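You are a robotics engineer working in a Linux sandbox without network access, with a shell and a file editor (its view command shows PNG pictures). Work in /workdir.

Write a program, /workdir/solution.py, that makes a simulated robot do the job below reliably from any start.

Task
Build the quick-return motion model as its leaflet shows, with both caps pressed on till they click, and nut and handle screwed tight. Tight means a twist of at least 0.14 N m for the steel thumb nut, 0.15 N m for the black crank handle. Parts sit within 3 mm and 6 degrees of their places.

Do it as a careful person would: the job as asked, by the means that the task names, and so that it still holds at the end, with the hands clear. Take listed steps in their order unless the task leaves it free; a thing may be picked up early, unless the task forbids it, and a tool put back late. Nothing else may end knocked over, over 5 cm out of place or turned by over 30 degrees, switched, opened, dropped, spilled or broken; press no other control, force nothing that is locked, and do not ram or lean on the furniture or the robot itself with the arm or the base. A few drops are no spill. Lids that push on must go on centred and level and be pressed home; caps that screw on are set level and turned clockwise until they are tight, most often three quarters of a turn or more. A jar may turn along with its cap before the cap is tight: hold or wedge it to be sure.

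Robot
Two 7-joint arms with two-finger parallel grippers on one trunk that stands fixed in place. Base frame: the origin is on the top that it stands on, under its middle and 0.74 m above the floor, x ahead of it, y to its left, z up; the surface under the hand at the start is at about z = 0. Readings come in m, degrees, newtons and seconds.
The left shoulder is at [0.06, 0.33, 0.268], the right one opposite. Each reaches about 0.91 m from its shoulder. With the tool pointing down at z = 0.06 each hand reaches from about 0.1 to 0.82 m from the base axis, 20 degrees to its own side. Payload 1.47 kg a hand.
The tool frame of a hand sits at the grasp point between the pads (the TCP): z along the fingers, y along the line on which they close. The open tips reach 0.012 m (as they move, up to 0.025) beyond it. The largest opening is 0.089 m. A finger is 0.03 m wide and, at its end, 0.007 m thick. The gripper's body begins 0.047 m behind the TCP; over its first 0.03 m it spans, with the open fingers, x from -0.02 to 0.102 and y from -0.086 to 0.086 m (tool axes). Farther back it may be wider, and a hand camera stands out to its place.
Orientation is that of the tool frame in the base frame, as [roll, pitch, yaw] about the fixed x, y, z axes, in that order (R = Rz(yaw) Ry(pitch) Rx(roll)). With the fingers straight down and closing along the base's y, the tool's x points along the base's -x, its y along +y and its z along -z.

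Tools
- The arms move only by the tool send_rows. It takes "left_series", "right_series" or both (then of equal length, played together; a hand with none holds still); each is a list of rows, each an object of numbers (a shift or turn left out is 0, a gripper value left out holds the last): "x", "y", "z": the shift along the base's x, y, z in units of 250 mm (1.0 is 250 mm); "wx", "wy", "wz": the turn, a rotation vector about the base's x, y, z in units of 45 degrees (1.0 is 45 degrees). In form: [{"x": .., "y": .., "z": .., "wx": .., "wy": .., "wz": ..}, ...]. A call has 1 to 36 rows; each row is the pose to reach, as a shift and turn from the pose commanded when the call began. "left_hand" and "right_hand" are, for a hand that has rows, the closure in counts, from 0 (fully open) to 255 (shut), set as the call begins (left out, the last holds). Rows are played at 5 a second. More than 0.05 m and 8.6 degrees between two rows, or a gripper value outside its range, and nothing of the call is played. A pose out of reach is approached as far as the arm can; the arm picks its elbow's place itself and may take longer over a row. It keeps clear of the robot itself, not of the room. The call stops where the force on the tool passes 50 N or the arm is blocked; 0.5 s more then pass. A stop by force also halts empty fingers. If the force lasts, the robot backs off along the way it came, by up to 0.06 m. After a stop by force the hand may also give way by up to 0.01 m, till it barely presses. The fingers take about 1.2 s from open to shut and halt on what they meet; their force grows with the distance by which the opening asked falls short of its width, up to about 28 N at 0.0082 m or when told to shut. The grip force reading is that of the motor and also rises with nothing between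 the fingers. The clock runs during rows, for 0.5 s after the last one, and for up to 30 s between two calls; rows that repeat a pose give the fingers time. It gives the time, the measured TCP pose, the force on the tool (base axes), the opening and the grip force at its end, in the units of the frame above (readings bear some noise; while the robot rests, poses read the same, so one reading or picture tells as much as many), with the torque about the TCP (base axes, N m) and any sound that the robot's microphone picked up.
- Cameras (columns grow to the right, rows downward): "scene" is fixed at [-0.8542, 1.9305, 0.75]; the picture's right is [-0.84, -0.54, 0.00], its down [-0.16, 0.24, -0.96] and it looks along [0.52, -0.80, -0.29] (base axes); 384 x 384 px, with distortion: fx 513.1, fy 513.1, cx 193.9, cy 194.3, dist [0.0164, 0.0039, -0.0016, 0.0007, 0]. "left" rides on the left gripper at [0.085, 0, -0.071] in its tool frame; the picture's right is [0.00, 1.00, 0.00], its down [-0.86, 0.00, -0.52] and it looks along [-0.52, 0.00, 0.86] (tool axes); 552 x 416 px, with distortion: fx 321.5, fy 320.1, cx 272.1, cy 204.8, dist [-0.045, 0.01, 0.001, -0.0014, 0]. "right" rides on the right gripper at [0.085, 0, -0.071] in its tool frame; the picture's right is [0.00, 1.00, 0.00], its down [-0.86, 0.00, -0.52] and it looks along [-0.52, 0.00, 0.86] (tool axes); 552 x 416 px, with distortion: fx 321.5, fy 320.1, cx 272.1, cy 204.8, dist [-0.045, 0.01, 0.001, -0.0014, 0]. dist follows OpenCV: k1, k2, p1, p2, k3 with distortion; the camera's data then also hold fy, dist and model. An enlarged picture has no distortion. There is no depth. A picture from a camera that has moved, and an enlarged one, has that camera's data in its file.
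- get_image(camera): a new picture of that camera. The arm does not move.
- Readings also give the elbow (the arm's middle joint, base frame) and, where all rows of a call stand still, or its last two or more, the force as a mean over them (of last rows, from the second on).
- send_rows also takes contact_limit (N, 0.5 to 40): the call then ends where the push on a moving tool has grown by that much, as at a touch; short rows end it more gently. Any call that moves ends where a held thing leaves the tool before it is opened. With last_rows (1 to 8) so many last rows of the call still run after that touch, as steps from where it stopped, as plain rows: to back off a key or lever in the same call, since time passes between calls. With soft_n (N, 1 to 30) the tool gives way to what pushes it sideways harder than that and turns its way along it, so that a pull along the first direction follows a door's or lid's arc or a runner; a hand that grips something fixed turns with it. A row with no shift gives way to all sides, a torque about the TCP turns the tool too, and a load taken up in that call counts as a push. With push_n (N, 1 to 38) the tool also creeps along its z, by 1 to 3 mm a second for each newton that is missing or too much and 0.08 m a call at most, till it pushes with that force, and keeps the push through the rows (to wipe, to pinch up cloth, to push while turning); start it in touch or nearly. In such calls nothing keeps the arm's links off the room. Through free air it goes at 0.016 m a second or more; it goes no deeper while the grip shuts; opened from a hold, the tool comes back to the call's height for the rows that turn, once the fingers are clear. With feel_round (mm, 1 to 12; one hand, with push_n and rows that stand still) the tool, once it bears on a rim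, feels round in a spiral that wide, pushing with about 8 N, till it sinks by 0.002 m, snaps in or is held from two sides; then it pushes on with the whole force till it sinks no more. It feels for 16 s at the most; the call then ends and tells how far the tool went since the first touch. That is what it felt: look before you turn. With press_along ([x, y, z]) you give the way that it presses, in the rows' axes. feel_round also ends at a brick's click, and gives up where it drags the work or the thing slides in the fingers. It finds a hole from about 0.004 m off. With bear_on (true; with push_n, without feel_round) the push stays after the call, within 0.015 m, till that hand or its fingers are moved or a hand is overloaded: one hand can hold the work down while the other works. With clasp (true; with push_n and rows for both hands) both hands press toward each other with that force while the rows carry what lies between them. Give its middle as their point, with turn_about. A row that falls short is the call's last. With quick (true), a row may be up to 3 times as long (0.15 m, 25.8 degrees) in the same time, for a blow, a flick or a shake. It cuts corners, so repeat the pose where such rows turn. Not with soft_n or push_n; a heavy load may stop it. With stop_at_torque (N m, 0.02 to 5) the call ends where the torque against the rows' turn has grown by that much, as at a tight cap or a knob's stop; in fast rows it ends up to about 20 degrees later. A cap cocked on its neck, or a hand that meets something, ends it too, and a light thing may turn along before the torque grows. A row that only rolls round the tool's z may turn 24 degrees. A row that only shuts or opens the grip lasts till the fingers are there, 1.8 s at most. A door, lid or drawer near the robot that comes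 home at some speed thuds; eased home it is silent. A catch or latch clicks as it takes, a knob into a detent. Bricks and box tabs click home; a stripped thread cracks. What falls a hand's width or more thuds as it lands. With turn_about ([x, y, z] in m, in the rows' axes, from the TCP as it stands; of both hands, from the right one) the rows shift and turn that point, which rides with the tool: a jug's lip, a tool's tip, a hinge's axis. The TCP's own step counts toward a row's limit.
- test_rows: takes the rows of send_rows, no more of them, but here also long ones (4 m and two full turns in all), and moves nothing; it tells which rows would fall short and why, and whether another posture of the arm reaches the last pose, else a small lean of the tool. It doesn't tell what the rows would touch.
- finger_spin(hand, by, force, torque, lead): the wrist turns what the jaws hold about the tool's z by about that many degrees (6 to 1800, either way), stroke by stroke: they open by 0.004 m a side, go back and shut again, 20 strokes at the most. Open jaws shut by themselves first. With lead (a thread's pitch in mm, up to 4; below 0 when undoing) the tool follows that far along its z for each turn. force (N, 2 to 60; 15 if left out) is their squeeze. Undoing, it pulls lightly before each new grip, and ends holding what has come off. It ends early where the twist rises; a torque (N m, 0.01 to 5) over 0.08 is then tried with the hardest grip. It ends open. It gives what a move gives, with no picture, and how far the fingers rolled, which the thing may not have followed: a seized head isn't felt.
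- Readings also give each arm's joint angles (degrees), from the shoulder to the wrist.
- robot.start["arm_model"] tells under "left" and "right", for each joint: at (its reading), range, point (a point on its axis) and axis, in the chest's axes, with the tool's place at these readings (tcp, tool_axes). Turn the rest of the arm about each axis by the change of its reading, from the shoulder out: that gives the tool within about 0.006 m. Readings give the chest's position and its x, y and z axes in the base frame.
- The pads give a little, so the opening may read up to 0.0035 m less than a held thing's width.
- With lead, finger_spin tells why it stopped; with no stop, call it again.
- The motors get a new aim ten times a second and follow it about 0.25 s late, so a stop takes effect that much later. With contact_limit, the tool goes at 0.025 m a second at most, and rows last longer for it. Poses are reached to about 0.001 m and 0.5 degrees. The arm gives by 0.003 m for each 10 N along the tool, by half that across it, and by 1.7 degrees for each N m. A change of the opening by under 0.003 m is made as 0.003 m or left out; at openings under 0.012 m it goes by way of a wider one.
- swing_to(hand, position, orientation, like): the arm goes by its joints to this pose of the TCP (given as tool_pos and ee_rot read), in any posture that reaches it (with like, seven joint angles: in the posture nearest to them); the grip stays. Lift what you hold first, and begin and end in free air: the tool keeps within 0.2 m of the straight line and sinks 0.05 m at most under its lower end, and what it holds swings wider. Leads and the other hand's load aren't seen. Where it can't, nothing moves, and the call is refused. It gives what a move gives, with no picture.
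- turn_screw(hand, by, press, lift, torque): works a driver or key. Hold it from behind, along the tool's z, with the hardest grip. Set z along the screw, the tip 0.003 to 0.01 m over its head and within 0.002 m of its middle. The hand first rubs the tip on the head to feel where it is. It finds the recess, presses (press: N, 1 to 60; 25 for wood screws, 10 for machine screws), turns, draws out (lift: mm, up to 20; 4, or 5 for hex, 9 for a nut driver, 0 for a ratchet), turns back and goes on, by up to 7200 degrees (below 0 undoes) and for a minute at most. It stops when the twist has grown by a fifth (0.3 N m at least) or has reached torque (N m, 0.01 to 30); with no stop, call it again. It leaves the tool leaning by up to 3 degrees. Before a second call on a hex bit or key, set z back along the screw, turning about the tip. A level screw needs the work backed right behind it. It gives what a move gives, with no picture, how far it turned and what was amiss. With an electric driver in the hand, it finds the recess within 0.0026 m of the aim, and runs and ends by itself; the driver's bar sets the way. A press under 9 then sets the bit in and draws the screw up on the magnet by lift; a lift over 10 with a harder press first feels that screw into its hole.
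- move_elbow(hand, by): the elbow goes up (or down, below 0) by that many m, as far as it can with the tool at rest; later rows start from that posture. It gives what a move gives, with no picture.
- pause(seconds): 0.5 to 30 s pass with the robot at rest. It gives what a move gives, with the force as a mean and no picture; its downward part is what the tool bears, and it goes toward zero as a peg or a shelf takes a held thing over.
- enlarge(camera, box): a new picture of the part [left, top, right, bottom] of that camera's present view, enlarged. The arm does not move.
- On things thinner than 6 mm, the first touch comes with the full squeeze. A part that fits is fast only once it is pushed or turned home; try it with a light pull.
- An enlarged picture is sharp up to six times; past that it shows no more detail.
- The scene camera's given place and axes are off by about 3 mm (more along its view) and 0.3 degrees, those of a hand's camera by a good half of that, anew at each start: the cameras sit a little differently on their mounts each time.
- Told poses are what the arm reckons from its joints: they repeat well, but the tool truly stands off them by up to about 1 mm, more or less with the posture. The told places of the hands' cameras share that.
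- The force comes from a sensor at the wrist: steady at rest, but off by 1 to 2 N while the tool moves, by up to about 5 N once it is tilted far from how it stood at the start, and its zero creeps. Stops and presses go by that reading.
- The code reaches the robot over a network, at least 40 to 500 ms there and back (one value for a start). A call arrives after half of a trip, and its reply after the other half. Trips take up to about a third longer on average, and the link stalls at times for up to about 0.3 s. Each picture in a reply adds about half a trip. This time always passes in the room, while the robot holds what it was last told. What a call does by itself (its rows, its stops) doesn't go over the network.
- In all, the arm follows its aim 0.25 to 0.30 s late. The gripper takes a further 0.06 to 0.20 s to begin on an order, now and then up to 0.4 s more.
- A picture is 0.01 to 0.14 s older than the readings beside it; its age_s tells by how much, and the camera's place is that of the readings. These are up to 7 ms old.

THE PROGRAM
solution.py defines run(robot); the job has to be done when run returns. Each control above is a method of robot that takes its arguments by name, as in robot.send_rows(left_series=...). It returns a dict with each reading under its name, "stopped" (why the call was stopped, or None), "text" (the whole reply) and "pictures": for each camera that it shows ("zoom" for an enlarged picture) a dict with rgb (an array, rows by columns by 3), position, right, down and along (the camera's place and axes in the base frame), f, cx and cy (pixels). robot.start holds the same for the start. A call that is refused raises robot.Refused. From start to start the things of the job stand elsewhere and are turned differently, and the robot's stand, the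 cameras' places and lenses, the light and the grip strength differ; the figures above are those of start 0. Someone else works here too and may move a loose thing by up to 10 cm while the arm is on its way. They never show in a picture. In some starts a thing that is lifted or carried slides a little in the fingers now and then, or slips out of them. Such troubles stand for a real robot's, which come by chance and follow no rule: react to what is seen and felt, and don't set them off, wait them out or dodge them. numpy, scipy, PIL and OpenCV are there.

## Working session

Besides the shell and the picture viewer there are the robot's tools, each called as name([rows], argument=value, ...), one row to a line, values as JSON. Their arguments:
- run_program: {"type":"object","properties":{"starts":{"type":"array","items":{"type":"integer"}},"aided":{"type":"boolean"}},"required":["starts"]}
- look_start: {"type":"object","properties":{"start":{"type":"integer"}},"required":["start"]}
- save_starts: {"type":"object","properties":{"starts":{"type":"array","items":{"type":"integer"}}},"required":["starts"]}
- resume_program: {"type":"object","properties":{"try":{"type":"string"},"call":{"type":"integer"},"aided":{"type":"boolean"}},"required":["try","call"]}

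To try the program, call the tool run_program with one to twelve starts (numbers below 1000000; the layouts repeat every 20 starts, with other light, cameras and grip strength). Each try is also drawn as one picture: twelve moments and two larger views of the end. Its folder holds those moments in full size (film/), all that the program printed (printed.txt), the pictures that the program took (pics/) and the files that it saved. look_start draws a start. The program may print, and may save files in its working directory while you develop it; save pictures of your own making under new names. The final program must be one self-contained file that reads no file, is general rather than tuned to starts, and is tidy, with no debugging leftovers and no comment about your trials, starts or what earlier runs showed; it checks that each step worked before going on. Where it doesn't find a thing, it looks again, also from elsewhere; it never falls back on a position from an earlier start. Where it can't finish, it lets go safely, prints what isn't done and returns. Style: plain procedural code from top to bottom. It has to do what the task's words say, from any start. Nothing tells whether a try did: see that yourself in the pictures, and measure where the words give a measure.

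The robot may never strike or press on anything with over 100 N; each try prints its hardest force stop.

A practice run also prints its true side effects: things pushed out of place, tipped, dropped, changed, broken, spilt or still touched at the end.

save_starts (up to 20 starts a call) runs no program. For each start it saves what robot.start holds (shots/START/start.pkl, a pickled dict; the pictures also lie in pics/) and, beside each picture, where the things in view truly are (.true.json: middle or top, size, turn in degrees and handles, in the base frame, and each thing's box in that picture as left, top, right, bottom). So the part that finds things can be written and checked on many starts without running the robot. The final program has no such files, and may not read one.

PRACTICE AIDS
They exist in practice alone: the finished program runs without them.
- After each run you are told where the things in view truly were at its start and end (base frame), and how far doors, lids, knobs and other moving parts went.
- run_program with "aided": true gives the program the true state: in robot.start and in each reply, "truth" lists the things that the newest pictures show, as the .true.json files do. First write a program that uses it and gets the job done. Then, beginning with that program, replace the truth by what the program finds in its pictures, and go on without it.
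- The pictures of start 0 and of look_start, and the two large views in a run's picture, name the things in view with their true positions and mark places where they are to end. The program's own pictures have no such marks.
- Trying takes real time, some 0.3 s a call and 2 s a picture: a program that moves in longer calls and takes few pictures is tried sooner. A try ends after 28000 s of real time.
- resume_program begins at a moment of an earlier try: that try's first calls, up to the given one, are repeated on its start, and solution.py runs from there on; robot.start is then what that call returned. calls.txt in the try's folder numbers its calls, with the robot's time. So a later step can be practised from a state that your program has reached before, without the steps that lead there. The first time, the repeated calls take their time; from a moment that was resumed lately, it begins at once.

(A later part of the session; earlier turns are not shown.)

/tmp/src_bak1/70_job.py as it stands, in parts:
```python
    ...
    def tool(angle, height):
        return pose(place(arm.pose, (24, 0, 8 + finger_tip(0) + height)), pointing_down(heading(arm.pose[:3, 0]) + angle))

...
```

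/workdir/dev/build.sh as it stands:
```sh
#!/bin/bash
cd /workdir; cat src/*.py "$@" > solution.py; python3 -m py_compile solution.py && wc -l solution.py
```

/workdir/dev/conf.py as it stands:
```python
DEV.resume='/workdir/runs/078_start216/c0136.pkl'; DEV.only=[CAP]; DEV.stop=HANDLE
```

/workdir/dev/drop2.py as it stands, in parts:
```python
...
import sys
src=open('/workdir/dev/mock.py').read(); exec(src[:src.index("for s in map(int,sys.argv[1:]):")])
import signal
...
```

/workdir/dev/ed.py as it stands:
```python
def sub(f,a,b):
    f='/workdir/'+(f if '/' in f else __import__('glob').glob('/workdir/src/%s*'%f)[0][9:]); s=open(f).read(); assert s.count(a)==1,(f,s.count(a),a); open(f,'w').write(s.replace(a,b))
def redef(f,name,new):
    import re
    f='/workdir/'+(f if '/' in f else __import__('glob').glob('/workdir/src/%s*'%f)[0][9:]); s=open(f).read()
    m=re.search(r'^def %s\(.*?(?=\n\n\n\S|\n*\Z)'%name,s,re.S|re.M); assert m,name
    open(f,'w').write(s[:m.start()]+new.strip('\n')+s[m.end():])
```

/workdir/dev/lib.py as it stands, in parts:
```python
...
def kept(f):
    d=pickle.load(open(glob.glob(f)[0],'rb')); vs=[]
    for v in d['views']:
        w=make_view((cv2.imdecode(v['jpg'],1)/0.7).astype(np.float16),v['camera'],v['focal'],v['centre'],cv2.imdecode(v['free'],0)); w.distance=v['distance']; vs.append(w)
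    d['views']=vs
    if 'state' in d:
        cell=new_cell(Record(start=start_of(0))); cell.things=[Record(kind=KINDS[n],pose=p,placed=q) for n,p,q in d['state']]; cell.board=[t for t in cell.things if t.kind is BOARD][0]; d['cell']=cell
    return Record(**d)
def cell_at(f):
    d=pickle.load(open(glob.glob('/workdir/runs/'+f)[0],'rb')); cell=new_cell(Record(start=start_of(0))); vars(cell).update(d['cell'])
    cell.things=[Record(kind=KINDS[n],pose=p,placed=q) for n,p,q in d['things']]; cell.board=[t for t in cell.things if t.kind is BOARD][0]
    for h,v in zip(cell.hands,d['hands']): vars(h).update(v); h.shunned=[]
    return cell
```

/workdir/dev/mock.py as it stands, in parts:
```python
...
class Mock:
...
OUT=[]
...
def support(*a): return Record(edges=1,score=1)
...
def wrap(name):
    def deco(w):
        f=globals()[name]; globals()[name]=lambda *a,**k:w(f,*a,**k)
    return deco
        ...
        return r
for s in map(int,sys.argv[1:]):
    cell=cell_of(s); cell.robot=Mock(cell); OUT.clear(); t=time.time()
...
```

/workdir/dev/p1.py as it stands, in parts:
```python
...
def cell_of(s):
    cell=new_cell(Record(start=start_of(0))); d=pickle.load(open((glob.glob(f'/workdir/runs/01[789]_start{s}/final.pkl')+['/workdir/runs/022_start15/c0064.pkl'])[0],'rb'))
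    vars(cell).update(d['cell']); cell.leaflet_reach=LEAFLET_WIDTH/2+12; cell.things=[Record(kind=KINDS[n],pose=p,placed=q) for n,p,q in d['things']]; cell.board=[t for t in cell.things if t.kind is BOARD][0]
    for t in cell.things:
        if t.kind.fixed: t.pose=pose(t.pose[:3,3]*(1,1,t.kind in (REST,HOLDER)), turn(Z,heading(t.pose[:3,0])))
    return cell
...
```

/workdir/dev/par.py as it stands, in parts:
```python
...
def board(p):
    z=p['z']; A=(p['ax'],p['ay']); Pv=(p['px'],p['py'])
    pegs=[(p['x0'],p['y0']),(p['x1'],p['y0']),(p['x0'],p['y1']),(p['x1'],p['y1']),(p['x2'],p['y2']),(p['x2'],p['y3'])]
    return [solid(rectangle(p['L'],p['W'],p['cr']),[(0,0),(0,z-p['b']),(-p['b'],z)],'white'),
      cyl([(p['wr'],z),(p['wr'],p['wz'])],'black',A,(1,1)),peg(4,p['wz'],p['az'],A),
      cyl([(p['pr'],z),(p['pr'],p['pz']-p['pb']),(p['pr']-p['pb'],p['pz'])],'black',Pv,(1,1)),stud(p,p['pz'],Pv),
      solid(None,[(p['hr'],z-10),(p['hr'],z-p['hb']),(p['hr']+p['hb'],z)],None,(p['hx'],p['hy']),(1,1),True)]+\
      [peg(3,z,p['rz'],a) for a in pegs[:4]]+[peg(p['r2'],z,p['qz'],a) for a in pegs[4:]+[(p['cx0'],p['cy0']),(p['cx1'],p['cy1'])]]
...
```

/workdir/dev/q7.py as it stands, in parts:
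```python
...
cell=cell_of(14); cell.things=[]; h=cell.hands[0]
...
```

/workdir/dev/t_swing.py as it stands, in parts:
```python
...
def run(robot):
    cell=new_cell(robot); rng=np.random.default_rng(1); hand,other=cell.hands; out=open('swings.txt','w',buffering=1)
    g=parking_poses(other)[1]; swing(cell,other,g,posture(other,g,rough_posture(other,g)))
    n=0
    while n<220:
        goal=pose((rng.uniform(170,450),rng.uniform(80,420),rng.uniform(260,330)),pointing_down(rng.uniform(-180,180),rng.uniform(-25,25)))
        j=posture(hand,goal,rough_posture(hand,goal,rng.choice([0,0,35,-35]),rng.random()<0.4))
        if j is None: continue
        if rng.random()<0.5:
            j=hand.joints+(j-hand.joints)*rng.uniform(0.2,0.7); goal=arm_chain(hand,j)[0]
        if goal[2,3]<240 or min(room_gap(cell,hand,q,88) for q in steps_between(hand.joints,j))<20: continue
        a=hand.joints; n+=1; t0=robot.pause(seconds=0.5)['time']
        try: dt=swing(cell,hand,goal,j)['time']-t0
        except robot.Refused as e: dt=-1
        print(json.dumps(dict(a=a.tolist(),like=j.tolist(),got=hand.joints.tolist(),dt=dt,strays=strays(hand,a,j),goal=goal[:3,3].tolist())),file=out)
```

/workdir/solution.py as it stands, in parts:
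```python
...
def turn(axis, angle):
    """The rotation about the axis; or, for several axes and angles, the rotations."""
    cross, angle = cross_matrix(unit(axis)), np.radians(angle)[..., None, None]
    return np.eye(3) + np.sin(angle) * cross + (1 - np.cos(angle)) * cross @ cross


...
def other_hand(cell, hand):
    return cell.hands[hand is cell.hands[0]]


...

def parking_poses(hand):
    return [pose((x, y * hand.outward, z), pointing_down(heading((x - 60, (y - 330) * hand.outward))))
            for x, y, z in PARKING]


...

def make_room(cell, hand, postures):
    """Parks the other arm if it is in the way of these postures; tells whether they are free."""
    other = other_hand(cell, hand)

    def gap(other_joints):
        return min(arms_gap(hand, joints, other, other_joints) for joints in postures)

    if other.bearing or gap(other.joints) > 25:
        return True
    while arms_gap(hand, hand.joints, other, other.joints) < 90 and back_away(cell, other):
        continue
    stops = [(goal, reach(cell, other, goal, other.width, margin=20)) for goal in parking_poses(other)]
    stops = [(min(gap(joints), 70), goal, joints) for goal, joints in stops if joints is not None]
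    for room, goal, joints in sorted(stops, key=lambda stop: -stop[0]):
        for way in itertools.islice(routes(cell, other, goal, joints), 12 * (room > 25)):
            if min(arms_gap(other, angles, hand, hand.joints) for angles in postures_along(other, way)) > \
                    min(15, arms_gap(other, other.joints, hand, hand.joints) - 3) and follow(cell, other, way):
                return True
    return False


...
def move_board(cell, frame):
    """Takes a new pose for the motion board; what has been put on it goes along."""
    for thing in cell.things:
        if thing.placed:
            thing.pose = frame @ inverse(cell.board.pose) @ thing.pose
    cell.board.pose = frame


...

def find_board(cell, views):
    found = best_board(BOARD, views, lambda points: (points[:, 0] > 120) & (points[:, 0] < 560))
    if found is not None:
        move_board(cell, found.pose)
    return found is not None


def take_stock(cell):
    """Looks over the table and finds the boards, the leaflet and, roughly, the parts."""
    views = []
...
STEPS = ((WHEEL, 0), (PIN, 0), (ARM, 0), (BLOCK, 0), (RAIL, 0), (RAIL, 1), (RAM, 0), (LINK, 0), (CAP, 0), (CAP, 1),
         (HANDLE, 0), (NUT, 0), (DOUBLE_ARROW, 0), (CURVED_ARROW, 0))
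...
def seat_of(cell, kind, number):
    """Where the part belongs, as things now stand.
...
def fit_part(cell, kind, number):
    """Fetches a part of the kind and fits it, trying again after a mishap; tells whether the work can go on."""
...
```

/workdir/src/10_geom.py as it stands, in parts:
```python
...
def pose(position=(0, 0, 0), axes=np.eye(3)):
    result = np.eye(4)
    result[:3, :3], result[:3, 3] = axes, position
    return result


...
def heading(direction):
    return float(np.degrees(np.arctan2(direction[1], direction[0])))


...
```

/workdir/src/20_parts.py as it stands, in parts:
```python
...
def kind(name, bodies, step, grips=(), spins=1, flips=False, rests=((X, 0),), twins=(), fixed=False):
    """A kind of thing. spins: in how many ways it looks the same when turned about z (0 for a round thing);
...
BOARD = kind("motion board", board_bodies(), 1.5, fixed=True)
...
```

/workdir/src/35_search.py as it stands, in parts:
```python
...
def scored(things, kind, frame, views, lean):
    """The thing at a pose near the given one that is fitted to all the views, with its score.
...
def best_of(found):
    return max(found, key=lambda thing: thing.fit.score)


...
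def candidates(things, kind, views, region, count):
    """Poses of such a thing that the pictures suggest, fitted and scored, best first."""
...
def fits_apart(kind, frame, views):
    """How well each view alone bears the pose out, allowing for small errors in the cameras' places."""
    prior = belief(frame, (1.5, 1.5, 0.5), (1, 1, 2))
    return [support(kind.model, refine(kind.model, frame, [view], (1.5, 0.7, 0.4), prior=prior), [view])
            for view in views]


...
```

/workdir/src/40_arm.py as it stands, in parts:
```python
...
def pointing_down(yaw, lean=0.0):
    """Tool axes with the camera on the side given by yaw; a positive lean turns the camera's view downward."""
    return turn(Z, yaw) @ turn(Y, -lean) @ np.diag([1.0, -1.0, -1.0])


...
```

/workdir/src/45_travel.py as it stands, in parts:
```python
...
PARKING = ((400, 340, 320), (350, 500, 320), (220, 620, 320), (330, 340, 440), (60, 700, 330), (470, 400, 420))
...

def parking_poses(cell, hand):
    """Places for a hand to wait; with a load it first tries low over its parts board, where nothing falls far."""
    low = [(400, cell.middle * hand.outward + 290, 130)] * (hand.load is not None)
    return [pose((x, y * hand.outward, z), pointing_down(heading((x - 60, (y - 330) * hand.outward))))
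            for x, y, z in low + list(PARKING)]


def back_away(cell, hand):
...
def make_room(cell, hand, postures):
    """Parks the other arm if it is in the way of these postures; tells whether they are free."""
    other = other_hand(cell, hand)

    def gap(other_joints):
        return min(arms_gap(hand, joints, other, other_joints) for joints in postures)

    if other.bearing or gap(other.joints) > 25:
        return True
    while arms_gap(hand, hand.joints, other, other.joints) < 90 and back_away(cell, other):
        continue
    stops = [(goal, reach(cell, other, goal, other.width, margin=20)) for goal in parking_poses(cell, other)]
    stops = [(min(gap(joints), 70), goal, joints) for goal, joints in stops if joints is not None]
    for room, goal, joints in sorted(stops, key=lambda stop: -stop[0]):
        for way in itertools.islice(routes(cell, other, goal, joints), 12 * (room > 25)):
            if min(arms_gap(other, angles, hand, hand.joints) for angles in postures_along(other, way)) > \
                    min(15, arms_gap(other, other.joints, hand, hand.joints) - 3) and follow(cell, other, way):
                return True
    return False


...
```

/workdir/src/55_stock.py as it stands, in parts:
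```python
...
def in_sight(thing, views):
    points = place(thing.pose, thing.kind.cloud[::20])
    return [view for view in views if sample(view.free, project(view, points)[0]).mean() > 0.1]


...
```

```bash
cd /workdir; cp bak/src16/*.py src/; python3 - <<'E'
exec(open('dev/ed.py').read())
redef('45','parking_poses','''
def parking_poses(cell, hand):
    """Places for a hand to wait; with a load it first tries low over its parts board, where nothing falls far."""
    low = [(400, cell.middle * hand.outward + 290, 130)] * (hand.load is not None)
    return [pose((x, y * hand.outward, z), pointing_down(heading((x - 60, (y - 330) * hand.outward))))
            for x, y, z in low + list(PARKING)]
''')
sub('45','parking_poses(other)','parking_poses(cell, other)')
sub('70','parking_poses(hand)','parking_poses(cell, hand)')
E
diff -r bak/src16 src; cat > dev/w2.py <<'E'
exec(open('/workdir/dev/lib.py').read())
d=kept('/workdir/runs/078_start216/k*_board.pkl'); views=d.views; cell=cell_at('078_start216/c0136.pkl')
T=cell.board.pose; others=[(t.kind.model,t.pose) for t in cell.things if t.placed]
print('true',T[:3,3],heading(T[:3,0]),vars(support(BOARD.model,T,views)),vars(support(BOARD.model,T,views,others)),[round(f.score,2) for f in fits_apart(BOARD,T,views)])
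for c in candidates([],BOARD,views,lambda p:(p[:,0]>120)&(p[:,0]<560),4): print(c.pose[:3,3],round(heading(c.pose[:3,0]),1),round(c.fit.score,2))
E
python3 dev/w2.py; grep -n "def support" -A30 src/*.py | cut -d- -f3- | head -50; grep -l "FIND_BOARD_AGAIN" runs/*/log.txt | tr '\n' ' '; grep -h "FIND_BOARD_AGAIN" runs/*/log.txt | awk '{print $4}' | sort | uniq -c
```

```text
diff -r bak/src16/45_travel.py src/45_travel.py
114c114,116
< def parking_poses(hand):
---
> def parking_poses(cell, hand):
>     """Places for a hand to wait; with a load it first tries low over its parts board, where nothing falls far."""
>     low = [(400, cell.middle * hand.outward + 290, 130)] * (hand.load is not None)
116c118
<             for x, y, z in PARKING]
---
>             for x, y, z in low + list(PARKING)]
147c149
<     stops = [(goal, reach(cell, other, goal, other.width, margin=20)) for goal in parking_poses(other)]
---
>     stops = [(goal, reach(cell, other, goal, other.width, margin=20)) for goal in parking_poses(cell, other)]
diff -r bak/src16/70_job.py src/70_job.py
507c507
<             for goal in parking_poses(hand):
---
>             for goal in parking_poses(cell, hand):
src/35_search.py:195:def support(model, frame, views, others=()):
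    """How well the pictures bear the pose out, from 0 to 1: by edges all round and by colour."""
    total, weights, colours, seen, evidence = 0.0, 1e-3, [[]], 0.0, 0.0
    for view in views:
        index, outline = edges_in_view(model, frame, view, others)
        if len(index) < 6:
            continue
        small, m = coarse(view), match_edges(model, frame, view, index, 0.6)
        rim = project(small, m.points)[0]
        met = m.clear * np.exp(-0.5 * (m.miss / (0.25 + 0.6 / m.scale)) ** 2) * (0.4 + 0.6 * sample(small.open, rim))
        lengths = m.length * np.where(outline, 1.0, 0.4)
        outward = (model.face_a[index] + model.face_b[index]) @ frame[:3, :3].T
        out = m.direction * np.sign((m.direction * outward).sum(1, keepdims=True)) @ view.camera[:3, :3]
        sector = (np.arctan2(out[:, 1], out[:, 0]) / np.pi * 4 + 4).astype(int) % 8
        shares = lengths / (np.bincount(sector, lengths)[sector] + 3) ** 0.65
        total, weights = total + met @ shares, weights + shares.sum()
        evidence += distinct(m) @ (met - 0.3)
        facing = ((place(inverse(frame), view.camera[:3, 3]) - model.skin) * model.normal).sum(1) > 0
        skin = np.flatnonzero(facing & model.coloured)
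        skin = skin[::1 + len(skin) // 200]
        skin = skin[visible(model, frame, view, model.skin[skin], others)]
        if len(skin):
            colours.append(sample(likeness(small, model.colour),
                                  project(small, place(frame, model.skin[skin]))[0]) / 255)
            seen = max(seen, sample(view.free, project(view, place(frame, model.edge[::7]))[0]).mean())
    colours = np.concatenate(colours)
    fit = Record(edges=total / weights, colour=colours.mean() if len(colours) else 0.0, evidence=evidence)
    fit.score = fit.edges * (0.4 + 0.6 * ramp(fit.colour, 0, 0.6)) * ramp(seen, 0, 0.6)
    return fit


runs/029_start1/log.txt runs/029_start8/log.txt runs/040_start83/log.txt runs/052_start127/log.txt      10 False
     23 TrueTraceback (most recent call last):
  File "/workdir/dev/w2.py", line 2, in <module>
    d=kept('/workdir/runs/078_start216/k*_board.pkl'); views=d.views; cell=cell_at('078_start216/c0136.pkl')
  File "<string>", line 74, in kept
IndexError: list index out of range
```

```bash
cd /workdir; sed -i 's/k\*_board.pkl/k*_survey.pkl/' dev/w2.py; python3 dev/w2.py; grep -h -B1 "FIND_BOARD_AGAIN" runs/052_start127/log.txt runs/040_start83/log.txt | cut -c1-150 | head -24
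```

```text
true [288.45 -85.69   0.55] -85.77008733488097 {'edges': np.float64(0.4497440170360847), 'colour': np.float64(0.365437908496732), 'evidence': np.float64(704.7907068740554), 'score': np.float64(0.3442511197590193)} {'edges': np.float64(0.5304593397876012), 'colour': np.float64(0.4466419973629365), 'evidence': np.float64(779.7464339496818), 'score': np.float64(0.4491091549575993)} [np.float64(0.26), np.float64(0.0), np.float64(0.47), np.float64(0.3), np.float64(0.01), np.float64(0.0), np.float64(0.0), np.float64(0.35), np.float64(0.35)]
[ 290.89 -118.97    0.24] 94.1 0.15
[ 290.82 -117.73    0.17] -85.9 0.15
[284.19 -25.9    0.14] 94.1 0.13
[ 446.11 -161.97   -0.06] 2.0 0.04
  93  114   seat False board e0.00 d[0. 0. 0.] cpu 0.3
 130  138  FIND_BOARD_AGAIN True
--
 622  936   seat False board e0.22 d[0. 0. 0.] d arm e0.08 d[0. 0. 0.] ram e0.18 d[0. 0. 0.] cpu 6.0
 640  960  FIND_BOARD_AGAIN True
```

```bash
cd /workdir; python3 - <<'E'
exec(open('dev/ed.py').read())
redef('55','best_board','''
def best_board(kind, views, region):
    """The board of this kind that the views bear out, together or one of them alone; or None.

    A poor fit is tried again from close by, and then slid along its edges, as parts may hide one end of the board.
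    """
    found = candidates([], kind, views, region, 4)
    if not found:
        return None
    nudges = [(x, y, 0) for x, y in itertools.product((-6, 0, 6), repeat=2)]
    slides = [run * way for run in range(-72, 73, 8) for way in (X, Y)]
    for enough, shifts in ((0.35, nudges), (0.25, slides)):
        if best_of(found).fit.score < enough:
            found += [scored([], kind, lead.pose @ pose(shift), in_sight(lead, views), 0.3)
                      for lead in found[:2] for shift in shifts]
    best = best_of(found)
    alone = [fit.score for fit in fits_apart(kind, best.pose, in_sight(best, views))]
    return best if best.fit.score > 0.25 or max(alone, default=0) > 0.4 else None
''')
E
grep -n "^def best_of" -A8 src/*.py | cut -d- -f3-; grep -n "^def scored" -A16 src/*.py | cut -d- -f3-
cat >> dev/w2.py <<'E'
for name,vs in (('all',views),('0,2',[views[0],views[2]]),('2,3',views[2:4]),('7,8',views[7:9]),('3,7',[views[3],views[7]])):
    t=time.time(); b=best_board(BOARD,vs,lambda p:(p[:,0]>120)&(p[:,0]<560))
    print(name,None if b is None else (b.pose[:3,3],round(heading(b.pose[:3,0]),1),round(b.fit.score,2)),'%.0fs'%(time.time()-t))
E
OMP_NUM_THREADS=1 python3 dev/w2.py | tail -5
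```

```text
src/35_search.py:277:def best_of(found):
    return max(found, key=lambda thing: thing.fit.score)


def fitted(things, kind, frame, view, views, lean):
    """A rough pose from one view, fitted to all the views and scored; lean is how much it may tilt."""
    perched = over_model(things, place(frame, [kind.model.centre]))[0]
    frame = frame if perched else dropped(things, kind, frame, view)
    frame = refine(kind.model, frame, [view], (3, 1.5), prior=belief(frame, (9, 9, 0.3), (lean, lean, 20)))
src/35_search.py:259:def scored(things, kind, frame, views, lean):
    """The thing at a pose near the given one that is fitted to all the views, with its score.

    On the model it may be hidden in part by what has been fitted, but it can't lie inside that.
    """
    perched = over_model(things, place(frame, [kind.model.centre]))[0]
    others = [(thing.kind.model, thing.pose) for thing in things if thing.placed and perched]
    frame = refine(kind.model, frame, views, (3, 1.5, 0.8, 0.5), others,
                   belief(frame, (9, 9, 0.5 if kind.fixed else 2.5), (lean, lean, 20)))
    fit, height = support(kind.model, frame, views, others), height_over_floor(things, kind, frame)
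    fit.score *= (0.93 if lean > 1 else 1) * (0.85 if frame[2, 2] < 0 and not kind.flips else 1)
    if not perched:
        fit.score *= ramp(height, -12, -2.5) * (0.7 + 0.3 * ramp(height, 20, 11))
    for model, where in others:
        fit.score *= ramp(inside(model.bodies, place(inverse(where) @ frame, kind.cloud[::5]), -1.5).mean(), 0.2, 0.02)
    return Record(kind=kind, pose=frame, fit=fit, placed=False)

all (array([288.57, -86.16,  -0.  ]), -85.9, np.float64(0.36)) 38s
0,2 (array([288.34, -85.7 ,   0.45]), -85.7, np.float64(0.43)) 13s
2,3 (array([288.14, -85.66,   0.39]), -86.0, np.float64(0.37)) 14s
7,8 (array([288.57, -86.15,   0.18]), -85.9, np.float64(0.35)) 2s
3,7 (array([288.43, -86.33,  -0.13]), 94.1, np.float64(0.25)) 13s
```

```bash
cd /workdir; python3 - <<'E'
exec(open('dev/ed.py').read())
redef('55','find_board','''
def find_board(cell, views):
    """Notes where the motion board is; with parts on it, it is taken not to have turned half round."""
    found = best_board(BOARD, views, lambda points: (points[:, 0] > 120) & (points[:, 0] < 560))
    if found is not None:
        reversed_ = any(thing.placed for thing in cell.things) and found.pose[:3, 0] @ cell.board.pose[:3, 0] < 0
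        move_board(cell, found.pose @ pose(axes=turn(Z, 180 if reversed_ else 0)))
    return found is not None
'''.replace('reversed_','mistaken'))
E
: > dev/conf.py; dev/build.sh; awk 'length>120' solution.py | wc -l; python3 /tmp/unused.py 2>&1 | tail -3; cp solution.py bak/solution_final_d.py; cp -r src bak/src18
cat > dev/w3.py <<'E'
import sys
src=open('/workdir/dev/mock.py').read(); exec(src[:src.index("for s in map(int,sys.argv[1:]):")])
@wrap('make_room')
def _(f,cell,hand,p):
    o=other_hand(cell,hand); a=o.tool[:3,3].copy(); r=f(cell,hand,p)
    if o.load is not None and np.linalg.norm(o.tool[:3,3]-a)>1: OUT.append('PARK%s'%o.tool[:3,3].round())
    return r
for s in map(int,sys.argv[1:]):
    cell=cell_of(s); cell.robot=Mock(cell); OUT.clear(); t=time.time()
    for k,n in STEPS[:7]:
        th=[t for t in cell.things if t.kind is k and not t.placed][0]; th.pose=seat_of(cell,k,n).pose; th.placed=True
    for k,n in STEPS[7:10]:
        OUT.append('| '+k.name[-4:]); r=fit_part(cell,k,n)
        if not r: OUT.append('FAIL'); break
    print(s,round(cell.middle),'%.0fs'%(time.time()-t),' '.join(OUT)[:200],flush=True)
E
(OMP_NUM_THREADS=1 timeout 200 python3 dev/w3.py 16 9 12 2 6 0 8 > /tmp/w0.txt 2>&1 &) ; OMP_NUM_THREADS=1 timeout 200 python3 dev/w3.py 3 7 10 14 17 19 11 > /tmp/w1.txt 2>&1; sleep 10; cat /tmp/w0.txt /tmp/w1.txt
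```

```text
2755 solution.py
0
[]
undefined []
16 -88 4s | link r0.5 |  cap r1.1 PARK[ 400. -378.  130.] |  cap l0.9
9 -190 3s | link r1.0+11 |  cap r1.0 PARK[ 400. -480.  130.] |  cap l1.2
12 157 8s | link r1.5p15 |  cap l0.8 lay 0 r0.8 |  cap l1.0
2 -14 7s | link r1.2p15 |  cap r1.5 PARK[ 400. -304.  130.] |  cap cut2 l4.3p90 cut2L lay 25 r0.6
6 -194 3s | link r0.5 |  cap r1.2 PARK[ 400. -484.  130.] |  cap r0.8
0 51 12s | link r1.1p15 |  cap l0.6 lay 0 r0.9 PARK[ 400. -239.  130.] |  cap l5.8p45 lay 25 l0.6
3 62 14s | link r1.7p15 |  cap l0.6 [Tl noroute] [Tl noroute] [Tl noroute] [gap -1 18 lift_off [211.  -2. 159.] l0 [-14. -53.  70. 140.  51.  73. -45.]] |  cap l3.1
7 -40 8s | link r1.1+11 |  cap l1.3 lay 0 r0.6 |  cap l0.6
10 -110 5s | link r1.0 |  cap l0.8 |  cap r2.8+7
14 -40 4s | link r0.8 |  cap r1.3 PARK[ 400. -330.  130.] |  cap l0.7
17 -137 3s | link r1.1+11 |  cap r1.0 PARK[ 400. -427.  130.] |  cap l1.2
19 -147 4s | link r0.8 |  cap r1.0 PARK[ 400. -436.  130.] |  cap l1.1
11 -84 3s | link r0.6 |  cap r1.1 PARK[ 400. -374.  130.] |  cap l1.1
```

run_program(starts=[218,220,222,223,226,229,234,236])

```text
start 218: the program ran to its end; ended at 1245 s after 632 calls; force stops 0; side effects: none; picture: runs/080_start218/film.png
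truly, at the start (base frame, m): motion board middle [0.325, -0.067, 0.028], turned 3.0 degrees; blue crank wheel middle [0.187, 0.235, 0.027], turned -95.0 degrees; orange timing pin middle [0.29, 0.148, 0.026], turned 163.0 degrees; yellow slotted arm middle [0.252, 0.342, 0.025], turned 174.0 degrees; brass slide block middle [0.363, 0.22, 0.013], turned 31.0 degrees; guide rail middle [0.239, -0.281, 0.015], turned -80.0 degrees; guide rail middle [0.525, -0.405, 0.007], turned -2.0 degrees; green ram middle [0.435, -0.441, 0.03], turned 6.0 degrees; black link middle [0.259, -0.459, 0.021], turned 10.0 degrees; curved red arrow middle [0.369, -0.245, 0.014], turned 144.0 degrees; double red arrow middle [0.356, -0.412, 0.014], turned -172.0 degrees; white push cap middle [0.256, 0.114, 0.007], turned 19.0 degrees; white push cap middle [0.289, 0.227, 0.015], turned 36.0 degrees; steel thumb nut middle [0.513, 0.241, 0.007], turned -113.0 degrees; black crank handle middle [0.432, 0.353, 0.019], turned 81.0 degrees; motion model leaflet middle [0.626, -0.032, 0.133], turned -90.0 degrees
truly, at the end (base frame, m): motion board middle [0.325, -0.067, 0.028], turned 3.0 degrees; blue crank wheel middle [0.293, -0.037, 0.038], turned 1.0 degrees; orange timing pin middle [0.295, -0.07, 0.026], turned 124.0 degrees; yellow slotted arm middle [0.292, -0.015, 0.049], turned 15.0 degrees; brass slide block middle [0.293, -0.014, 0.042], turned 15.0 degrees; guide rail middle [0.43, -0.097, 0.023], turned -177.0 degrees; guide rail middle [0.391, -0.099, 0.023], turned -177.0 degrees; green ram middle [0.409, -0.06, 0.038], turned 3.0 degrees; black link middle [0.4, -0.024, 0.048], turned 104.0 degrees; curved red arrow middle [0.293, -0.093, 0.022], turned 4.0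 degrees; double red arrow middle [0.463, -0.095, 0.022], turned 3.0 degrees; white push cap middle [0.409, -0.06, 0.058], turned -15.0 degrees; steel thumb nut middle [0.193, -0.042, 0.051], turned 175.0 degrees; black crank handle middle [0.293, -0.015, 0.058], turned 14.0 degrees; parts board middle [0.328, -0.367, 0.009], turned -80.0 degrees; parts board middle [0.309, 0.269, 0.014], turned -90.0 degrees
The model is built: both caps clicked, and the nut and the handle are tight.

start 220: the program ran to its end; ended at 1268 s after 638 calls; force stops 0; side effects: none; picture: runs/080_start220/film.png
truly, at the start (base frame, m): motion board middle [0.297, 0.051, 0.028], turned -91.0 degrees; blue crank wheel middle [0.306, 0.329, 0.027], turned -14.0 degrees; orange timing pin middle [0.239, 0.41, 0.026], turned 116.0 degrees; yellow slotted arm middle [0.41, 0.437, 0.025], turned 11.0 degrees; brass slide block middle [0.298, 0.51, 0.01], turned 171.0 degrees; guide rail middle [0.331, -0.186, 0.015], turned -112.0 degrees; guide rail middle [0.459, -0.256, 0.015], turned 125.0 degrees; black link middle [0.227, -0.348, 0.021], turned -7.0 degrees; curved red arrow middle [0.427, -0.394, 0.014], turned 91.0 degrees; double red arrow middle [0.334, -0.34, 0.014], turned -43.0 degrees; white push cap middle [0.422, 0.23, 0.008], turned -5.0 degrees; white push cap middle [0.319, 0.569, 0.007], turned -173.0 degrees; steel thumb nut middle [0.454, 0.275, 0.015], turned 52.0 degrees; black crank handle middle [0.434, 0.329, 0.019], turned -110.0 degrees; parts board middle [0.34, 0.372, 0.014], turned -91.0 degrees; motion model leaflet middle [0.63, 0.027, 0.133], turned -91.0 degrees
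truly, at the end (base frame, m): motion board middle [0.296, 0.051, 0.028], turned -91.0 degrees; blue crank wheel middle [0.329, 0.08, 0.038], turned -92.0 degrees; orange timing pin middle [0.296, 0.081, 0.026], turned 10.0 degrees; yellow slotted arm middle [0.351, 0.081, 0.048], turned -78.0 degrees; brass slide block middle [0.351, 0.08, 0.042], turned 13.0 degrees; guide rail middle [0.26, -0.013, 0.023], turned -90.0 degrees; guide rail middle [0.259, -0.053, 0.023], turned 89.0 degrees; green ram middle [0.299, -0.034, 0.038], turned -91.0 degrees; black link middle [0.336, -0.027, 0.048], turned 11.0 degrees; curved red arrow middle [0.272, 0.084, 0.022], turned -90.0 degrees; double red arrow middle [0.259, -0.084, 0.022], turned -91.0 degrees; white push cap middle [0.299, -0.034, 0.058], turned 142.0 degrees; white push cap middle [0.372, -0.02, 0.058], turned 107.0 degrees; steel thumb nut middle [0.33, 0.181, 0.051], turned -162.0 degrees; black crank handle middle [0.351, 0.08, 0.058], turned -166.0 degrees; parts board middle [0.34, 0.372, 0.014], turned -91.0 degrees
The model is built: both caps clicked, and the nut and the handle are tight.

start 222: the program ran to its end; ended at 1192 s after 640 calls; force stops 0; side effects: none; picture: runs/080_start222/film.png
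truly, at the start (base frame, m): motion board middle [0.263, -0.013, 0.028], turned -178.0 degrees; blue crank wheel middle [0.264, 0.263, 0.027], turned -90.0 degrees; orange timing pin middle [0.296, 0.418, 0.026], turned 128.0 degrees; yellow slotted arm middle [0.363, 0.408, 0.02], turned 86.0 degrees; brass slide block middle [0.273, 0.182, 0.005], turned -178.0 degrees; guide rail middle [0.256, -0.27, 0.015], turned -97.0 degrees; guide rail middle [0.397, -0.187, 0.015], turned 61.0 degrees; green ram middle [0.373, -0.398, 0.03], turned 44.0 degrees; black link middle [0.256, -0.382, 0.021], turned 5.0 degrees; curved red arrow middle [0.417, -0.279, 0.014], turned 33.0 degrees; double red arrow middle [0.475, -0.396, 0.014], turned -150.0 degrees; white push cap middle [0.332, 0.47, 0.008], turned 2.0 degrees; white push cap middle [0.478, 0.198, 0.015], turned -150.0 degrees; steel thumb nut middle [0.226, 0.356, 0.015], turned -150.0 degrees; black crank handle middle [0.476, 0.406, 0.019], turned -73.0 degrees; parts board middle [0.356, 0.325, 0.014], turned -90.0 degrees
truly, at the end (base frame, m): motion board middle [0.263, -0.013, 0.028], turned -178.0 degrees; blue crank wheel middle [0.294, -0.044, 0.038], turned -178.0 degrees; orange timing pin middle [0.293, -0.011, 0.026], turned 103.0 degrees; yellow slotted arm middle [0.295, -0.066, 0.049], turned -166.0 degrees; brass slide block middle [0.295, -0.066, 0.042], turned -166.0 degrees; guide rail middle [0.158, 0.018, 0.023], turned -178.0 degrees; guide rail middle [0.198, 0.02, 0.023], turned -178.0 degrees; green ram middle [0.18, -0.019, 0.038], turned -178.0 degrees; black link middle [0.188, -0.055, 0.048], turned 103.0 degrees; curved red arrow middle [0.295, 0.012, 0.022], turned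 -177.0 degrees; double red arrow middle [0.125, 0.017, 0.022], turned 2.0 degrees; white push cap middle [0.18, -0.019, 0.058], turned -44.0 degrees; white push cap middle [0.196, -0.092, 0.058], turned -134.0 degrees; steel thumb nut middle [0.394, -0.04, 0.051], turned 155.0 degrees; black crank handle middle [0.295, -0.066, 0.058], turned -160.0 degrees; parts board middle [0.356, 0.325, 0.014], turned -90.0 degrees
The model is built: both caps clicked, and the nut and the handle are tight.

start 223: the program ran to its end; ended at 1188 s after 679 calls; force stops 0; side effects: none; picture: runs/080_start223/film.png
truly, at the start (base frame, m): motion board middle [0.292, 0.062, 0.028], turned 171.0 degrees; blue crank wheel middle [0.247, 0.284, 0.027], turned -176.0 degrees; orange timing pin middle [0.324, 0.248, 0.026], turned 38.0 degrees; yellow slotted arm middle [0.278, 0.448, 0.025], turned -146.0 degrees; brass slide block middle [0.343, 0.401, 0.013], turned 75.0 degrees; guide rail middle [0.282, -0.153, 0.015], turned -102.0 degrees; guide rail middle [0.424, -0.373, 0.015], turned -65.0 degrees; green ram middle [0.263, -0.273, 0.03], turned 166.0 degrees; black link middle [0.23, -0.324, 0.021], turned -12.0 degrees; curved red arrow middle [0.443, -0.238, 0.014], turned -176.0 degrees; double red arrow middle [0.26, -0.392, 0.012], turned -106.0 degrees; white push cap middle [0.438, 0.514, 0.01], turned -150.0 degrees; white push cap middle [0.409, 0.343, 0.015], turned -107.0 degrees; steel thumb nut middle [0.524, 0.307, 0.01], turned 76.0 degrees; black crank handle middle [0.528, 0.459, 0.015], turned 109.0 degrees; parts board middle [0.356, 0.375, 0.014], turned -90.0 degrees
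truly, at the end (base frame, m): motion board middle [0.292, 0.062, 0.028], turned 170.0 degrees; blue crank wheel middle [0.316, 0.025, 0.038], turned 169.0 degrees; orange timing pin middle [0.322, 0.058, 0.026], turned -34.0 degrees; yellow slotted arm middle [0.312, 0.003, 0.049], turned -177.0 degrees; brass slide block middle [0.312, 0.003, 0.042], turned 92.0 degrees; guide rail middle [0.234, 0.108, 0.023], turned -9.0 degrees; guide rail middle [0.195, 0.114, 0.023], turned -10.0 degrees; green ram middle [0.208, 0.073, 0.038], turned 170.0 degrees; black link middle [0.209, 0.036, 0.048], turned -89.0 degrees; curved red arrow middle [0.328, 0.08, 0.022], turned 171.0 degrees; double red arrow middle [0.164, 0.12, 0.022], turned -10.0 degrees; white push cap middle [0.208, 0.073, 0.058], turned 62.0 degrees; white push cap middle [0.21, -0.001, 0.058], turned -176.0 degrees; steel thumb nut middle [0.415, 0.009, 0.051], turned 101.0 degrees; black crank handle middle [0.312, 0.004, 0.058], turned 44.0 degrees; parts board middle [0.356, 0.375, 0.014], turned -90.0 degrees
The model is built: both caps clicked, and the nut and the handle are tight.

start 226: the program ran to its end; ended at 1032 s after 587 calls; force stops 0; side effects: none; picture: runs/080_start226/film.png
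truly, at the start (base frame, m): motion board middle [0.326, -0.194, 0.028], turned -94.0 degrees; blue crank wheel middle [0.185, 0.075, 0.026], turned -57.0 degrees; orange timing pin middle [0.525, 0.114, 0.018], turned 64.0 degrees; yellow slotted arm middle [0.491, 0.215, 0.023], turned -16.0 degrees; brass slide block middle [0.296, 0.137, 0.013], turned 161.0 degrees; guide rail middle [0.291, -0.449, 0.015], turned -94.0 degrees; guide rail middle [0.351, -0.482, 0.015], turned 87.0 degrees; green ram middle [0.226, -0.501, 0.03], turned -170.0 degrees; black link middle [0.266, -0.626, 0.021], turned -4.0 degrees; curved red arrow middle [0.47, -0.541, 0.014], turned 92.0 degrees; double red arrow middle [0.187, -0.627, 0.013], turned 176.0 degrees; white push cap middle [0.237, 0.165, 0.015], turned 71.0 degrees; white push cap middle [0.321, 0.187, 0.015], turned -130.0 degrees; steel thumb nut middle [0.394, 0.082, 0.015], turned -173.0 degrees; black crank handle middle [0.352, 0.002, 0.019], turned 14.0 degrees; parts board middle [0.356, 0.125, 0.014], turned -90.0 degrees
truly, at the end (base frame, m): motion board middle [0.325, -0.194, 0.028], turned -94.0 degrees; blue crank wheel middle [0.359, -0.166, 0.038], turned -94.0 degrees; orange timing pin middle [0.326, -0.164, 0.026], turned 76.0 degrees; yellow slotted arm middle [0.381, -0.167, 0.048], turned -81.0 degrees; brass slide block middle [0.382, -0.167, 0.042], turned 100.0 degrees; guide rail middle [0.283, -0.295, 0.023], turned -94.0 degrees; guide rail middle [0.285, -0.256, 0.023], turned 86.0 degrees; green ram middle [0.324, -0.279, 0.038], turned -94.0 degrees; black link middle [0.36, -0.274, 0.048], turned 8.0 degrees; curved red arrow middle [0.303, -0.16, 0.022], turned -94.0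 degrees; double red arrow middle [0.281, -0.327, 0.022], turned -94.0 degrees; white push cap middle [0.324, -0.279, 0.058], turned 8.0 degrees; white push cap middle [0.397, -0.268, 0.058], turned -180.0 degrees; steel thumb nut middle [0.365, -0.066, 0.051], turned 169.0 degrees; black crank handle middle [0.381, -0.168, 0.058], turned -29.0 degrees; motion model leaflet middle [0.626, -0.19, 0.133], turned -90.0 degrees
The model is built: both caps clicked, and the nut and the handle are tight.

start 229: the program ran to its end; ended at 1070 s after 588 calls; force stops 0; side effects: none; picture: runs/080_start229/film.png
truly, at the start (base frame, m): motion board middle [0.311, -0.19, 0.028], turned -90.0 degrees; blue crank wheel middle [0.191, 0.096, 0.027], turned 121.0 degrees; orange timing pin middle [0.404, 0.033, 0.026], turned 38.0 degrees; yellow slotted arm middle [0.38, 0.188, 0.02], turned -71.0 degrees; brass slide block middle [0.406, -0.004, 0.013], turned -75.0 degrees; guide rail middle [0.387, -0.641, 0.014], turned 162.0 degrees; guide rail middle [0.356, -0.401, 0.015], turned 63.0 degrees; green ram middle [0.298, -0.629, 0.03], turned 136.0 degrees; black link middle [0.271, -0.583, 0.021], turned 0.0 degrees; curved red arrow middle [0.408, -0.508, 0.014], turned 39.0 degrees; double red arrow middle [0.497, -0.588, 0.014], turned 13.0 degrees; white push cap middle [0.497, 0.054, 0.015], turned -131.0 degrees; white push cap middle [0.475, 0.206, 0.015], turned 60.0 degrees; steel thumb nut middle [0.383, 0.069, 0.015], turned 15.0 degrees; black crank handle middle [0.515, 0.151, 0.019], turned 178.0 degrees; parts board middle [0.356, -0.505, 0.009], turned -90.0 degrees
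truly, at the end (base frame, m): motion board middle [0.31, -0.19, 0.028], turned -90.0 degrees; blue crank wheel middle [0.342, -0.16, 0.038], turned -91.0 degrees; orange timing pin middle [0.309, -0.159, 0.026], turned 15.0 degrees; yellow slotted arm middle [0.364, -0.159, 0.048], turned -77.0 degrees; brass slide block middle [0.364, -0.16, 0.042], turned -167.0 degrees; guide rail middle [0.275, -0.293, 0.023], turned -90.0 degrees; guide rail middle [0.275, -0.254, 0.023], turned 90.0 degrees; green ram middle [0.313, -0.273, 0.038], turned -90.0 degrees; black link middle [0.35, -0.267, 0.048], turned 11.0 degrees; curved red arrow middle [0.286, -0.157, 0.022], turned -90.0 degrees; double red arrow middle [0.275, -0.325, 0.022], turned 90.0 degrees; white push cap middle [0.313, -0.273, 0.058], turned -160.0 degrees; white push cap middle [0.386, -0.259, 0.058], turned 29.0 degrees; steel thumb nut middle [0.342, -0.059, 0.051], turned -50.0 degrees; black crank handle middle [0.364, -0.16, 0.058], turned 126.0 degrees; motion model leaflet middle [0.628, -0.202, 0.133], turned -90.0 degrees
The model is built: both caps clicked, and the nut and the handle are tight.

start 234: the program ran to its end; ended at 1450 s after 683 calls; force stops 0; side effects: none; picture: runs/080_start234/film.png
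truly, at the start (base frame, m): motion board middle [0.311, -0.04, 0.028], turned -90.0 degrees; blue crank wheel middle [0.188, 0.192, 0.026], turned 39.0 degrees; orange timing pin middle [0.386, 0.227, 0.026], turned 20.0 degrees; yellow slotted arm middle [0.315, 0.365, 0.027], turned 22.0 degrees; guide rail middle [0.174, -0.296, 0.006], turned -138.0 degrees; guide rail middle [0.318, -0.23, 0.015], turned 92.0 degrees; green ram middle [0.405, -0.306, 0.03], turned 179.0 degrees; black link middle [0.271, -0.433, 0.021], turned 0.0 degrees; curved red arrow middle [0.512, -0.357, 0.014], turned -71.0 degrees; double red arrow middle [0.392, -0.422, 0.014], turned 140.0 degrees; white push cap middle [0.339, 0.248, 0.015], turned 111.0 degrees; steel thumb nut middle [0.523, 0.341, 0.01], turned -103.0 degrees; black crank handle middle [0.46, 0.135, 0.015], turned 71.0 degrees; motion model leaflet middle [0.63, -0.055, 0.133], turned -91.0 degrees; parts board middle [0.356, -0.355, 0.009], turned -90.0 degrees; parts board middle [0.356, 0.275, 0.014], turned -90.0 degrees
truly, at the end (base frame, m): motion board middle [0.311, -0.04, 0.028], turned -90.0 degrees; blue crank wheel middle [0.343, -0.01, 0.038], turned -92.0 degrees; orange timing pin middle [0.31, -0.01, 0.026], turned 10.0 degrees; yellow slotted arm middle [0.364, -0.01, 0.048], turned -78.0 degrees; brass slide block middle [0.365, -0.011, 0.042], turned -168.0 degrees; guide rail middle [0.275, -0.144, 0.023], turned -90.0 degrees; guide rail middle [0.275, -0.104, 0.023], turned 90.0 degrees; green ram middle [0.312, -0.124, 0.038], turned 90.0 degrees; black link middle [0.349, -0.117, 0.048], turned 10.0 degrees; curved red arrow middle [0.286, -0.007, 0.022], turned -89.0 degrees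; double red arrow middle [0.275, -0.176, 0.022], turned 90.0 degrees; white push cap middle [0.312, -0.124, 0.058], turned 36.0 degrees; white push cap middle [0.386, -0.11, 0.058], turned 64.0 degrees; steel thumb nut middle [0.343, 0.09, 0.051], turned -116.0 degrees; black crank handle middle [0.365, -0.011, 0.058], turned 21.0 degrees; parts board middle [0.356, -0.355, 0.009], turned -90.0 degrees
The model is built: both caps clicked, and the nut and the handle are tight.

start 236: the program ran to its end; ended at 1115 s after 625 calls; force stops 0; side effects: none; picture: runs/080_start236/film.png
truly, at the start (base frame, m): motion board middle [0.285, -0.088, 0.028], turned -85.0 degrees; blue crank wheel middle [0.264, 0.163, 0.027], turned -90.0 degrees; yellow slotted arm middle [0.434, 0.255, 0.02], turned 27.0 degrees; brass slide block middle [0.499, 0.165, 0.013], turned -62.0 degrees; guide rail middle [0.284, -0.305, 0.015], turned -90.0 degrees; guide rail middle [0.504, -0.461, 0.015], turned -51.0 degrees; green ram middle [0.368, -0.422, 0.03], turned 141.0 degrees; black link middle [0.271, -0.483, 0.021], turned 0.0 degrees; curved red arrow middle [0.507, -0.366, 0.014], turned 29.0 degrees; double red arrow middle [0.355, -0.541, 0.013], turned 177.0 degrees; white push cap middle [0.479, 0.112, 0.015], turned -47.0 degrees; white push cap middle [0.404, 0.197, 0.015], turned 94.0 degrees; black crank handle middle [0.441, 0.366, 0.015], turned 137.0 degrees; parts board middle [0.356, 0.225, 0.014], turned -90.0 degrees; motion model leaflet middle [0.626, -0.09, 0.133], turned -90.0 degrees; parts board middle [0.356, -0.405, 0.009], turned -90.0 degrees
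truly, at the end (base frame, m): motion board middle [0.285, -0.088, 0.028], turned -85.0 degrees; blue crank wheel middle [0.314, -0.056, 0.038], turned -85.0 degrees; orange timing pin middle [0.282, -0.059, 0.026], turned 130.0 degrees; yellow slotted arm middle [0.336, -0.054, 0.048], turned -73.0 degrees; brass slide block middle [0.336, -0.054, 0.042], turned -162.0 degrees; guide rail middle [0.255, -0.156, 0.023], turned -85.0 degrees; guide rail middle [0.258, -0.195, 0.023], turned -85.0 degrees; green ram middle [0.294, -0.173, 0.038], turned 95.0 degrees; black link middle [0.33, -0.162, 0.048], turned 16.0 degrees; curved red arrow middle [0.258, -0.058, 0.022], turned -85.0 degrees; double red arrow middle [0.261, -0.227, 0.022], turned -85.0 degrees; white push cap middle [0.294, -0.173, 0.058], turned -73.0 degrees; white push cap middle [0.367, -0.152, 0.058], turned 66.0 degrees; black crank handle middle [0.336, -0.054, 0.058], turned -19.0 degrees; parts board middle [0.356, -0.405, 0.009], turned -90.0 degrees; parts board middle [0.356, 0.225, 0.014], turned -90.0 degrees
The model is built: both caps clicked, and the nut and the handle are tight.
```

```bash
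cd /workdir; python3 - <<'E'
import cv2,numpy as np,glob
ims=[cv2.imread(f'runs/080_start{s}/film.png')[600:] for s in (218,236)]
cv2.imwrite('v/a.png',np.vstack(ims))
E
for s in 218 236; do tail -60 runs/080_start$s/calls.txt | head -0; grep -c finger_spin runs/080_start$s/calls.txt; done
```

```text
5
4
```

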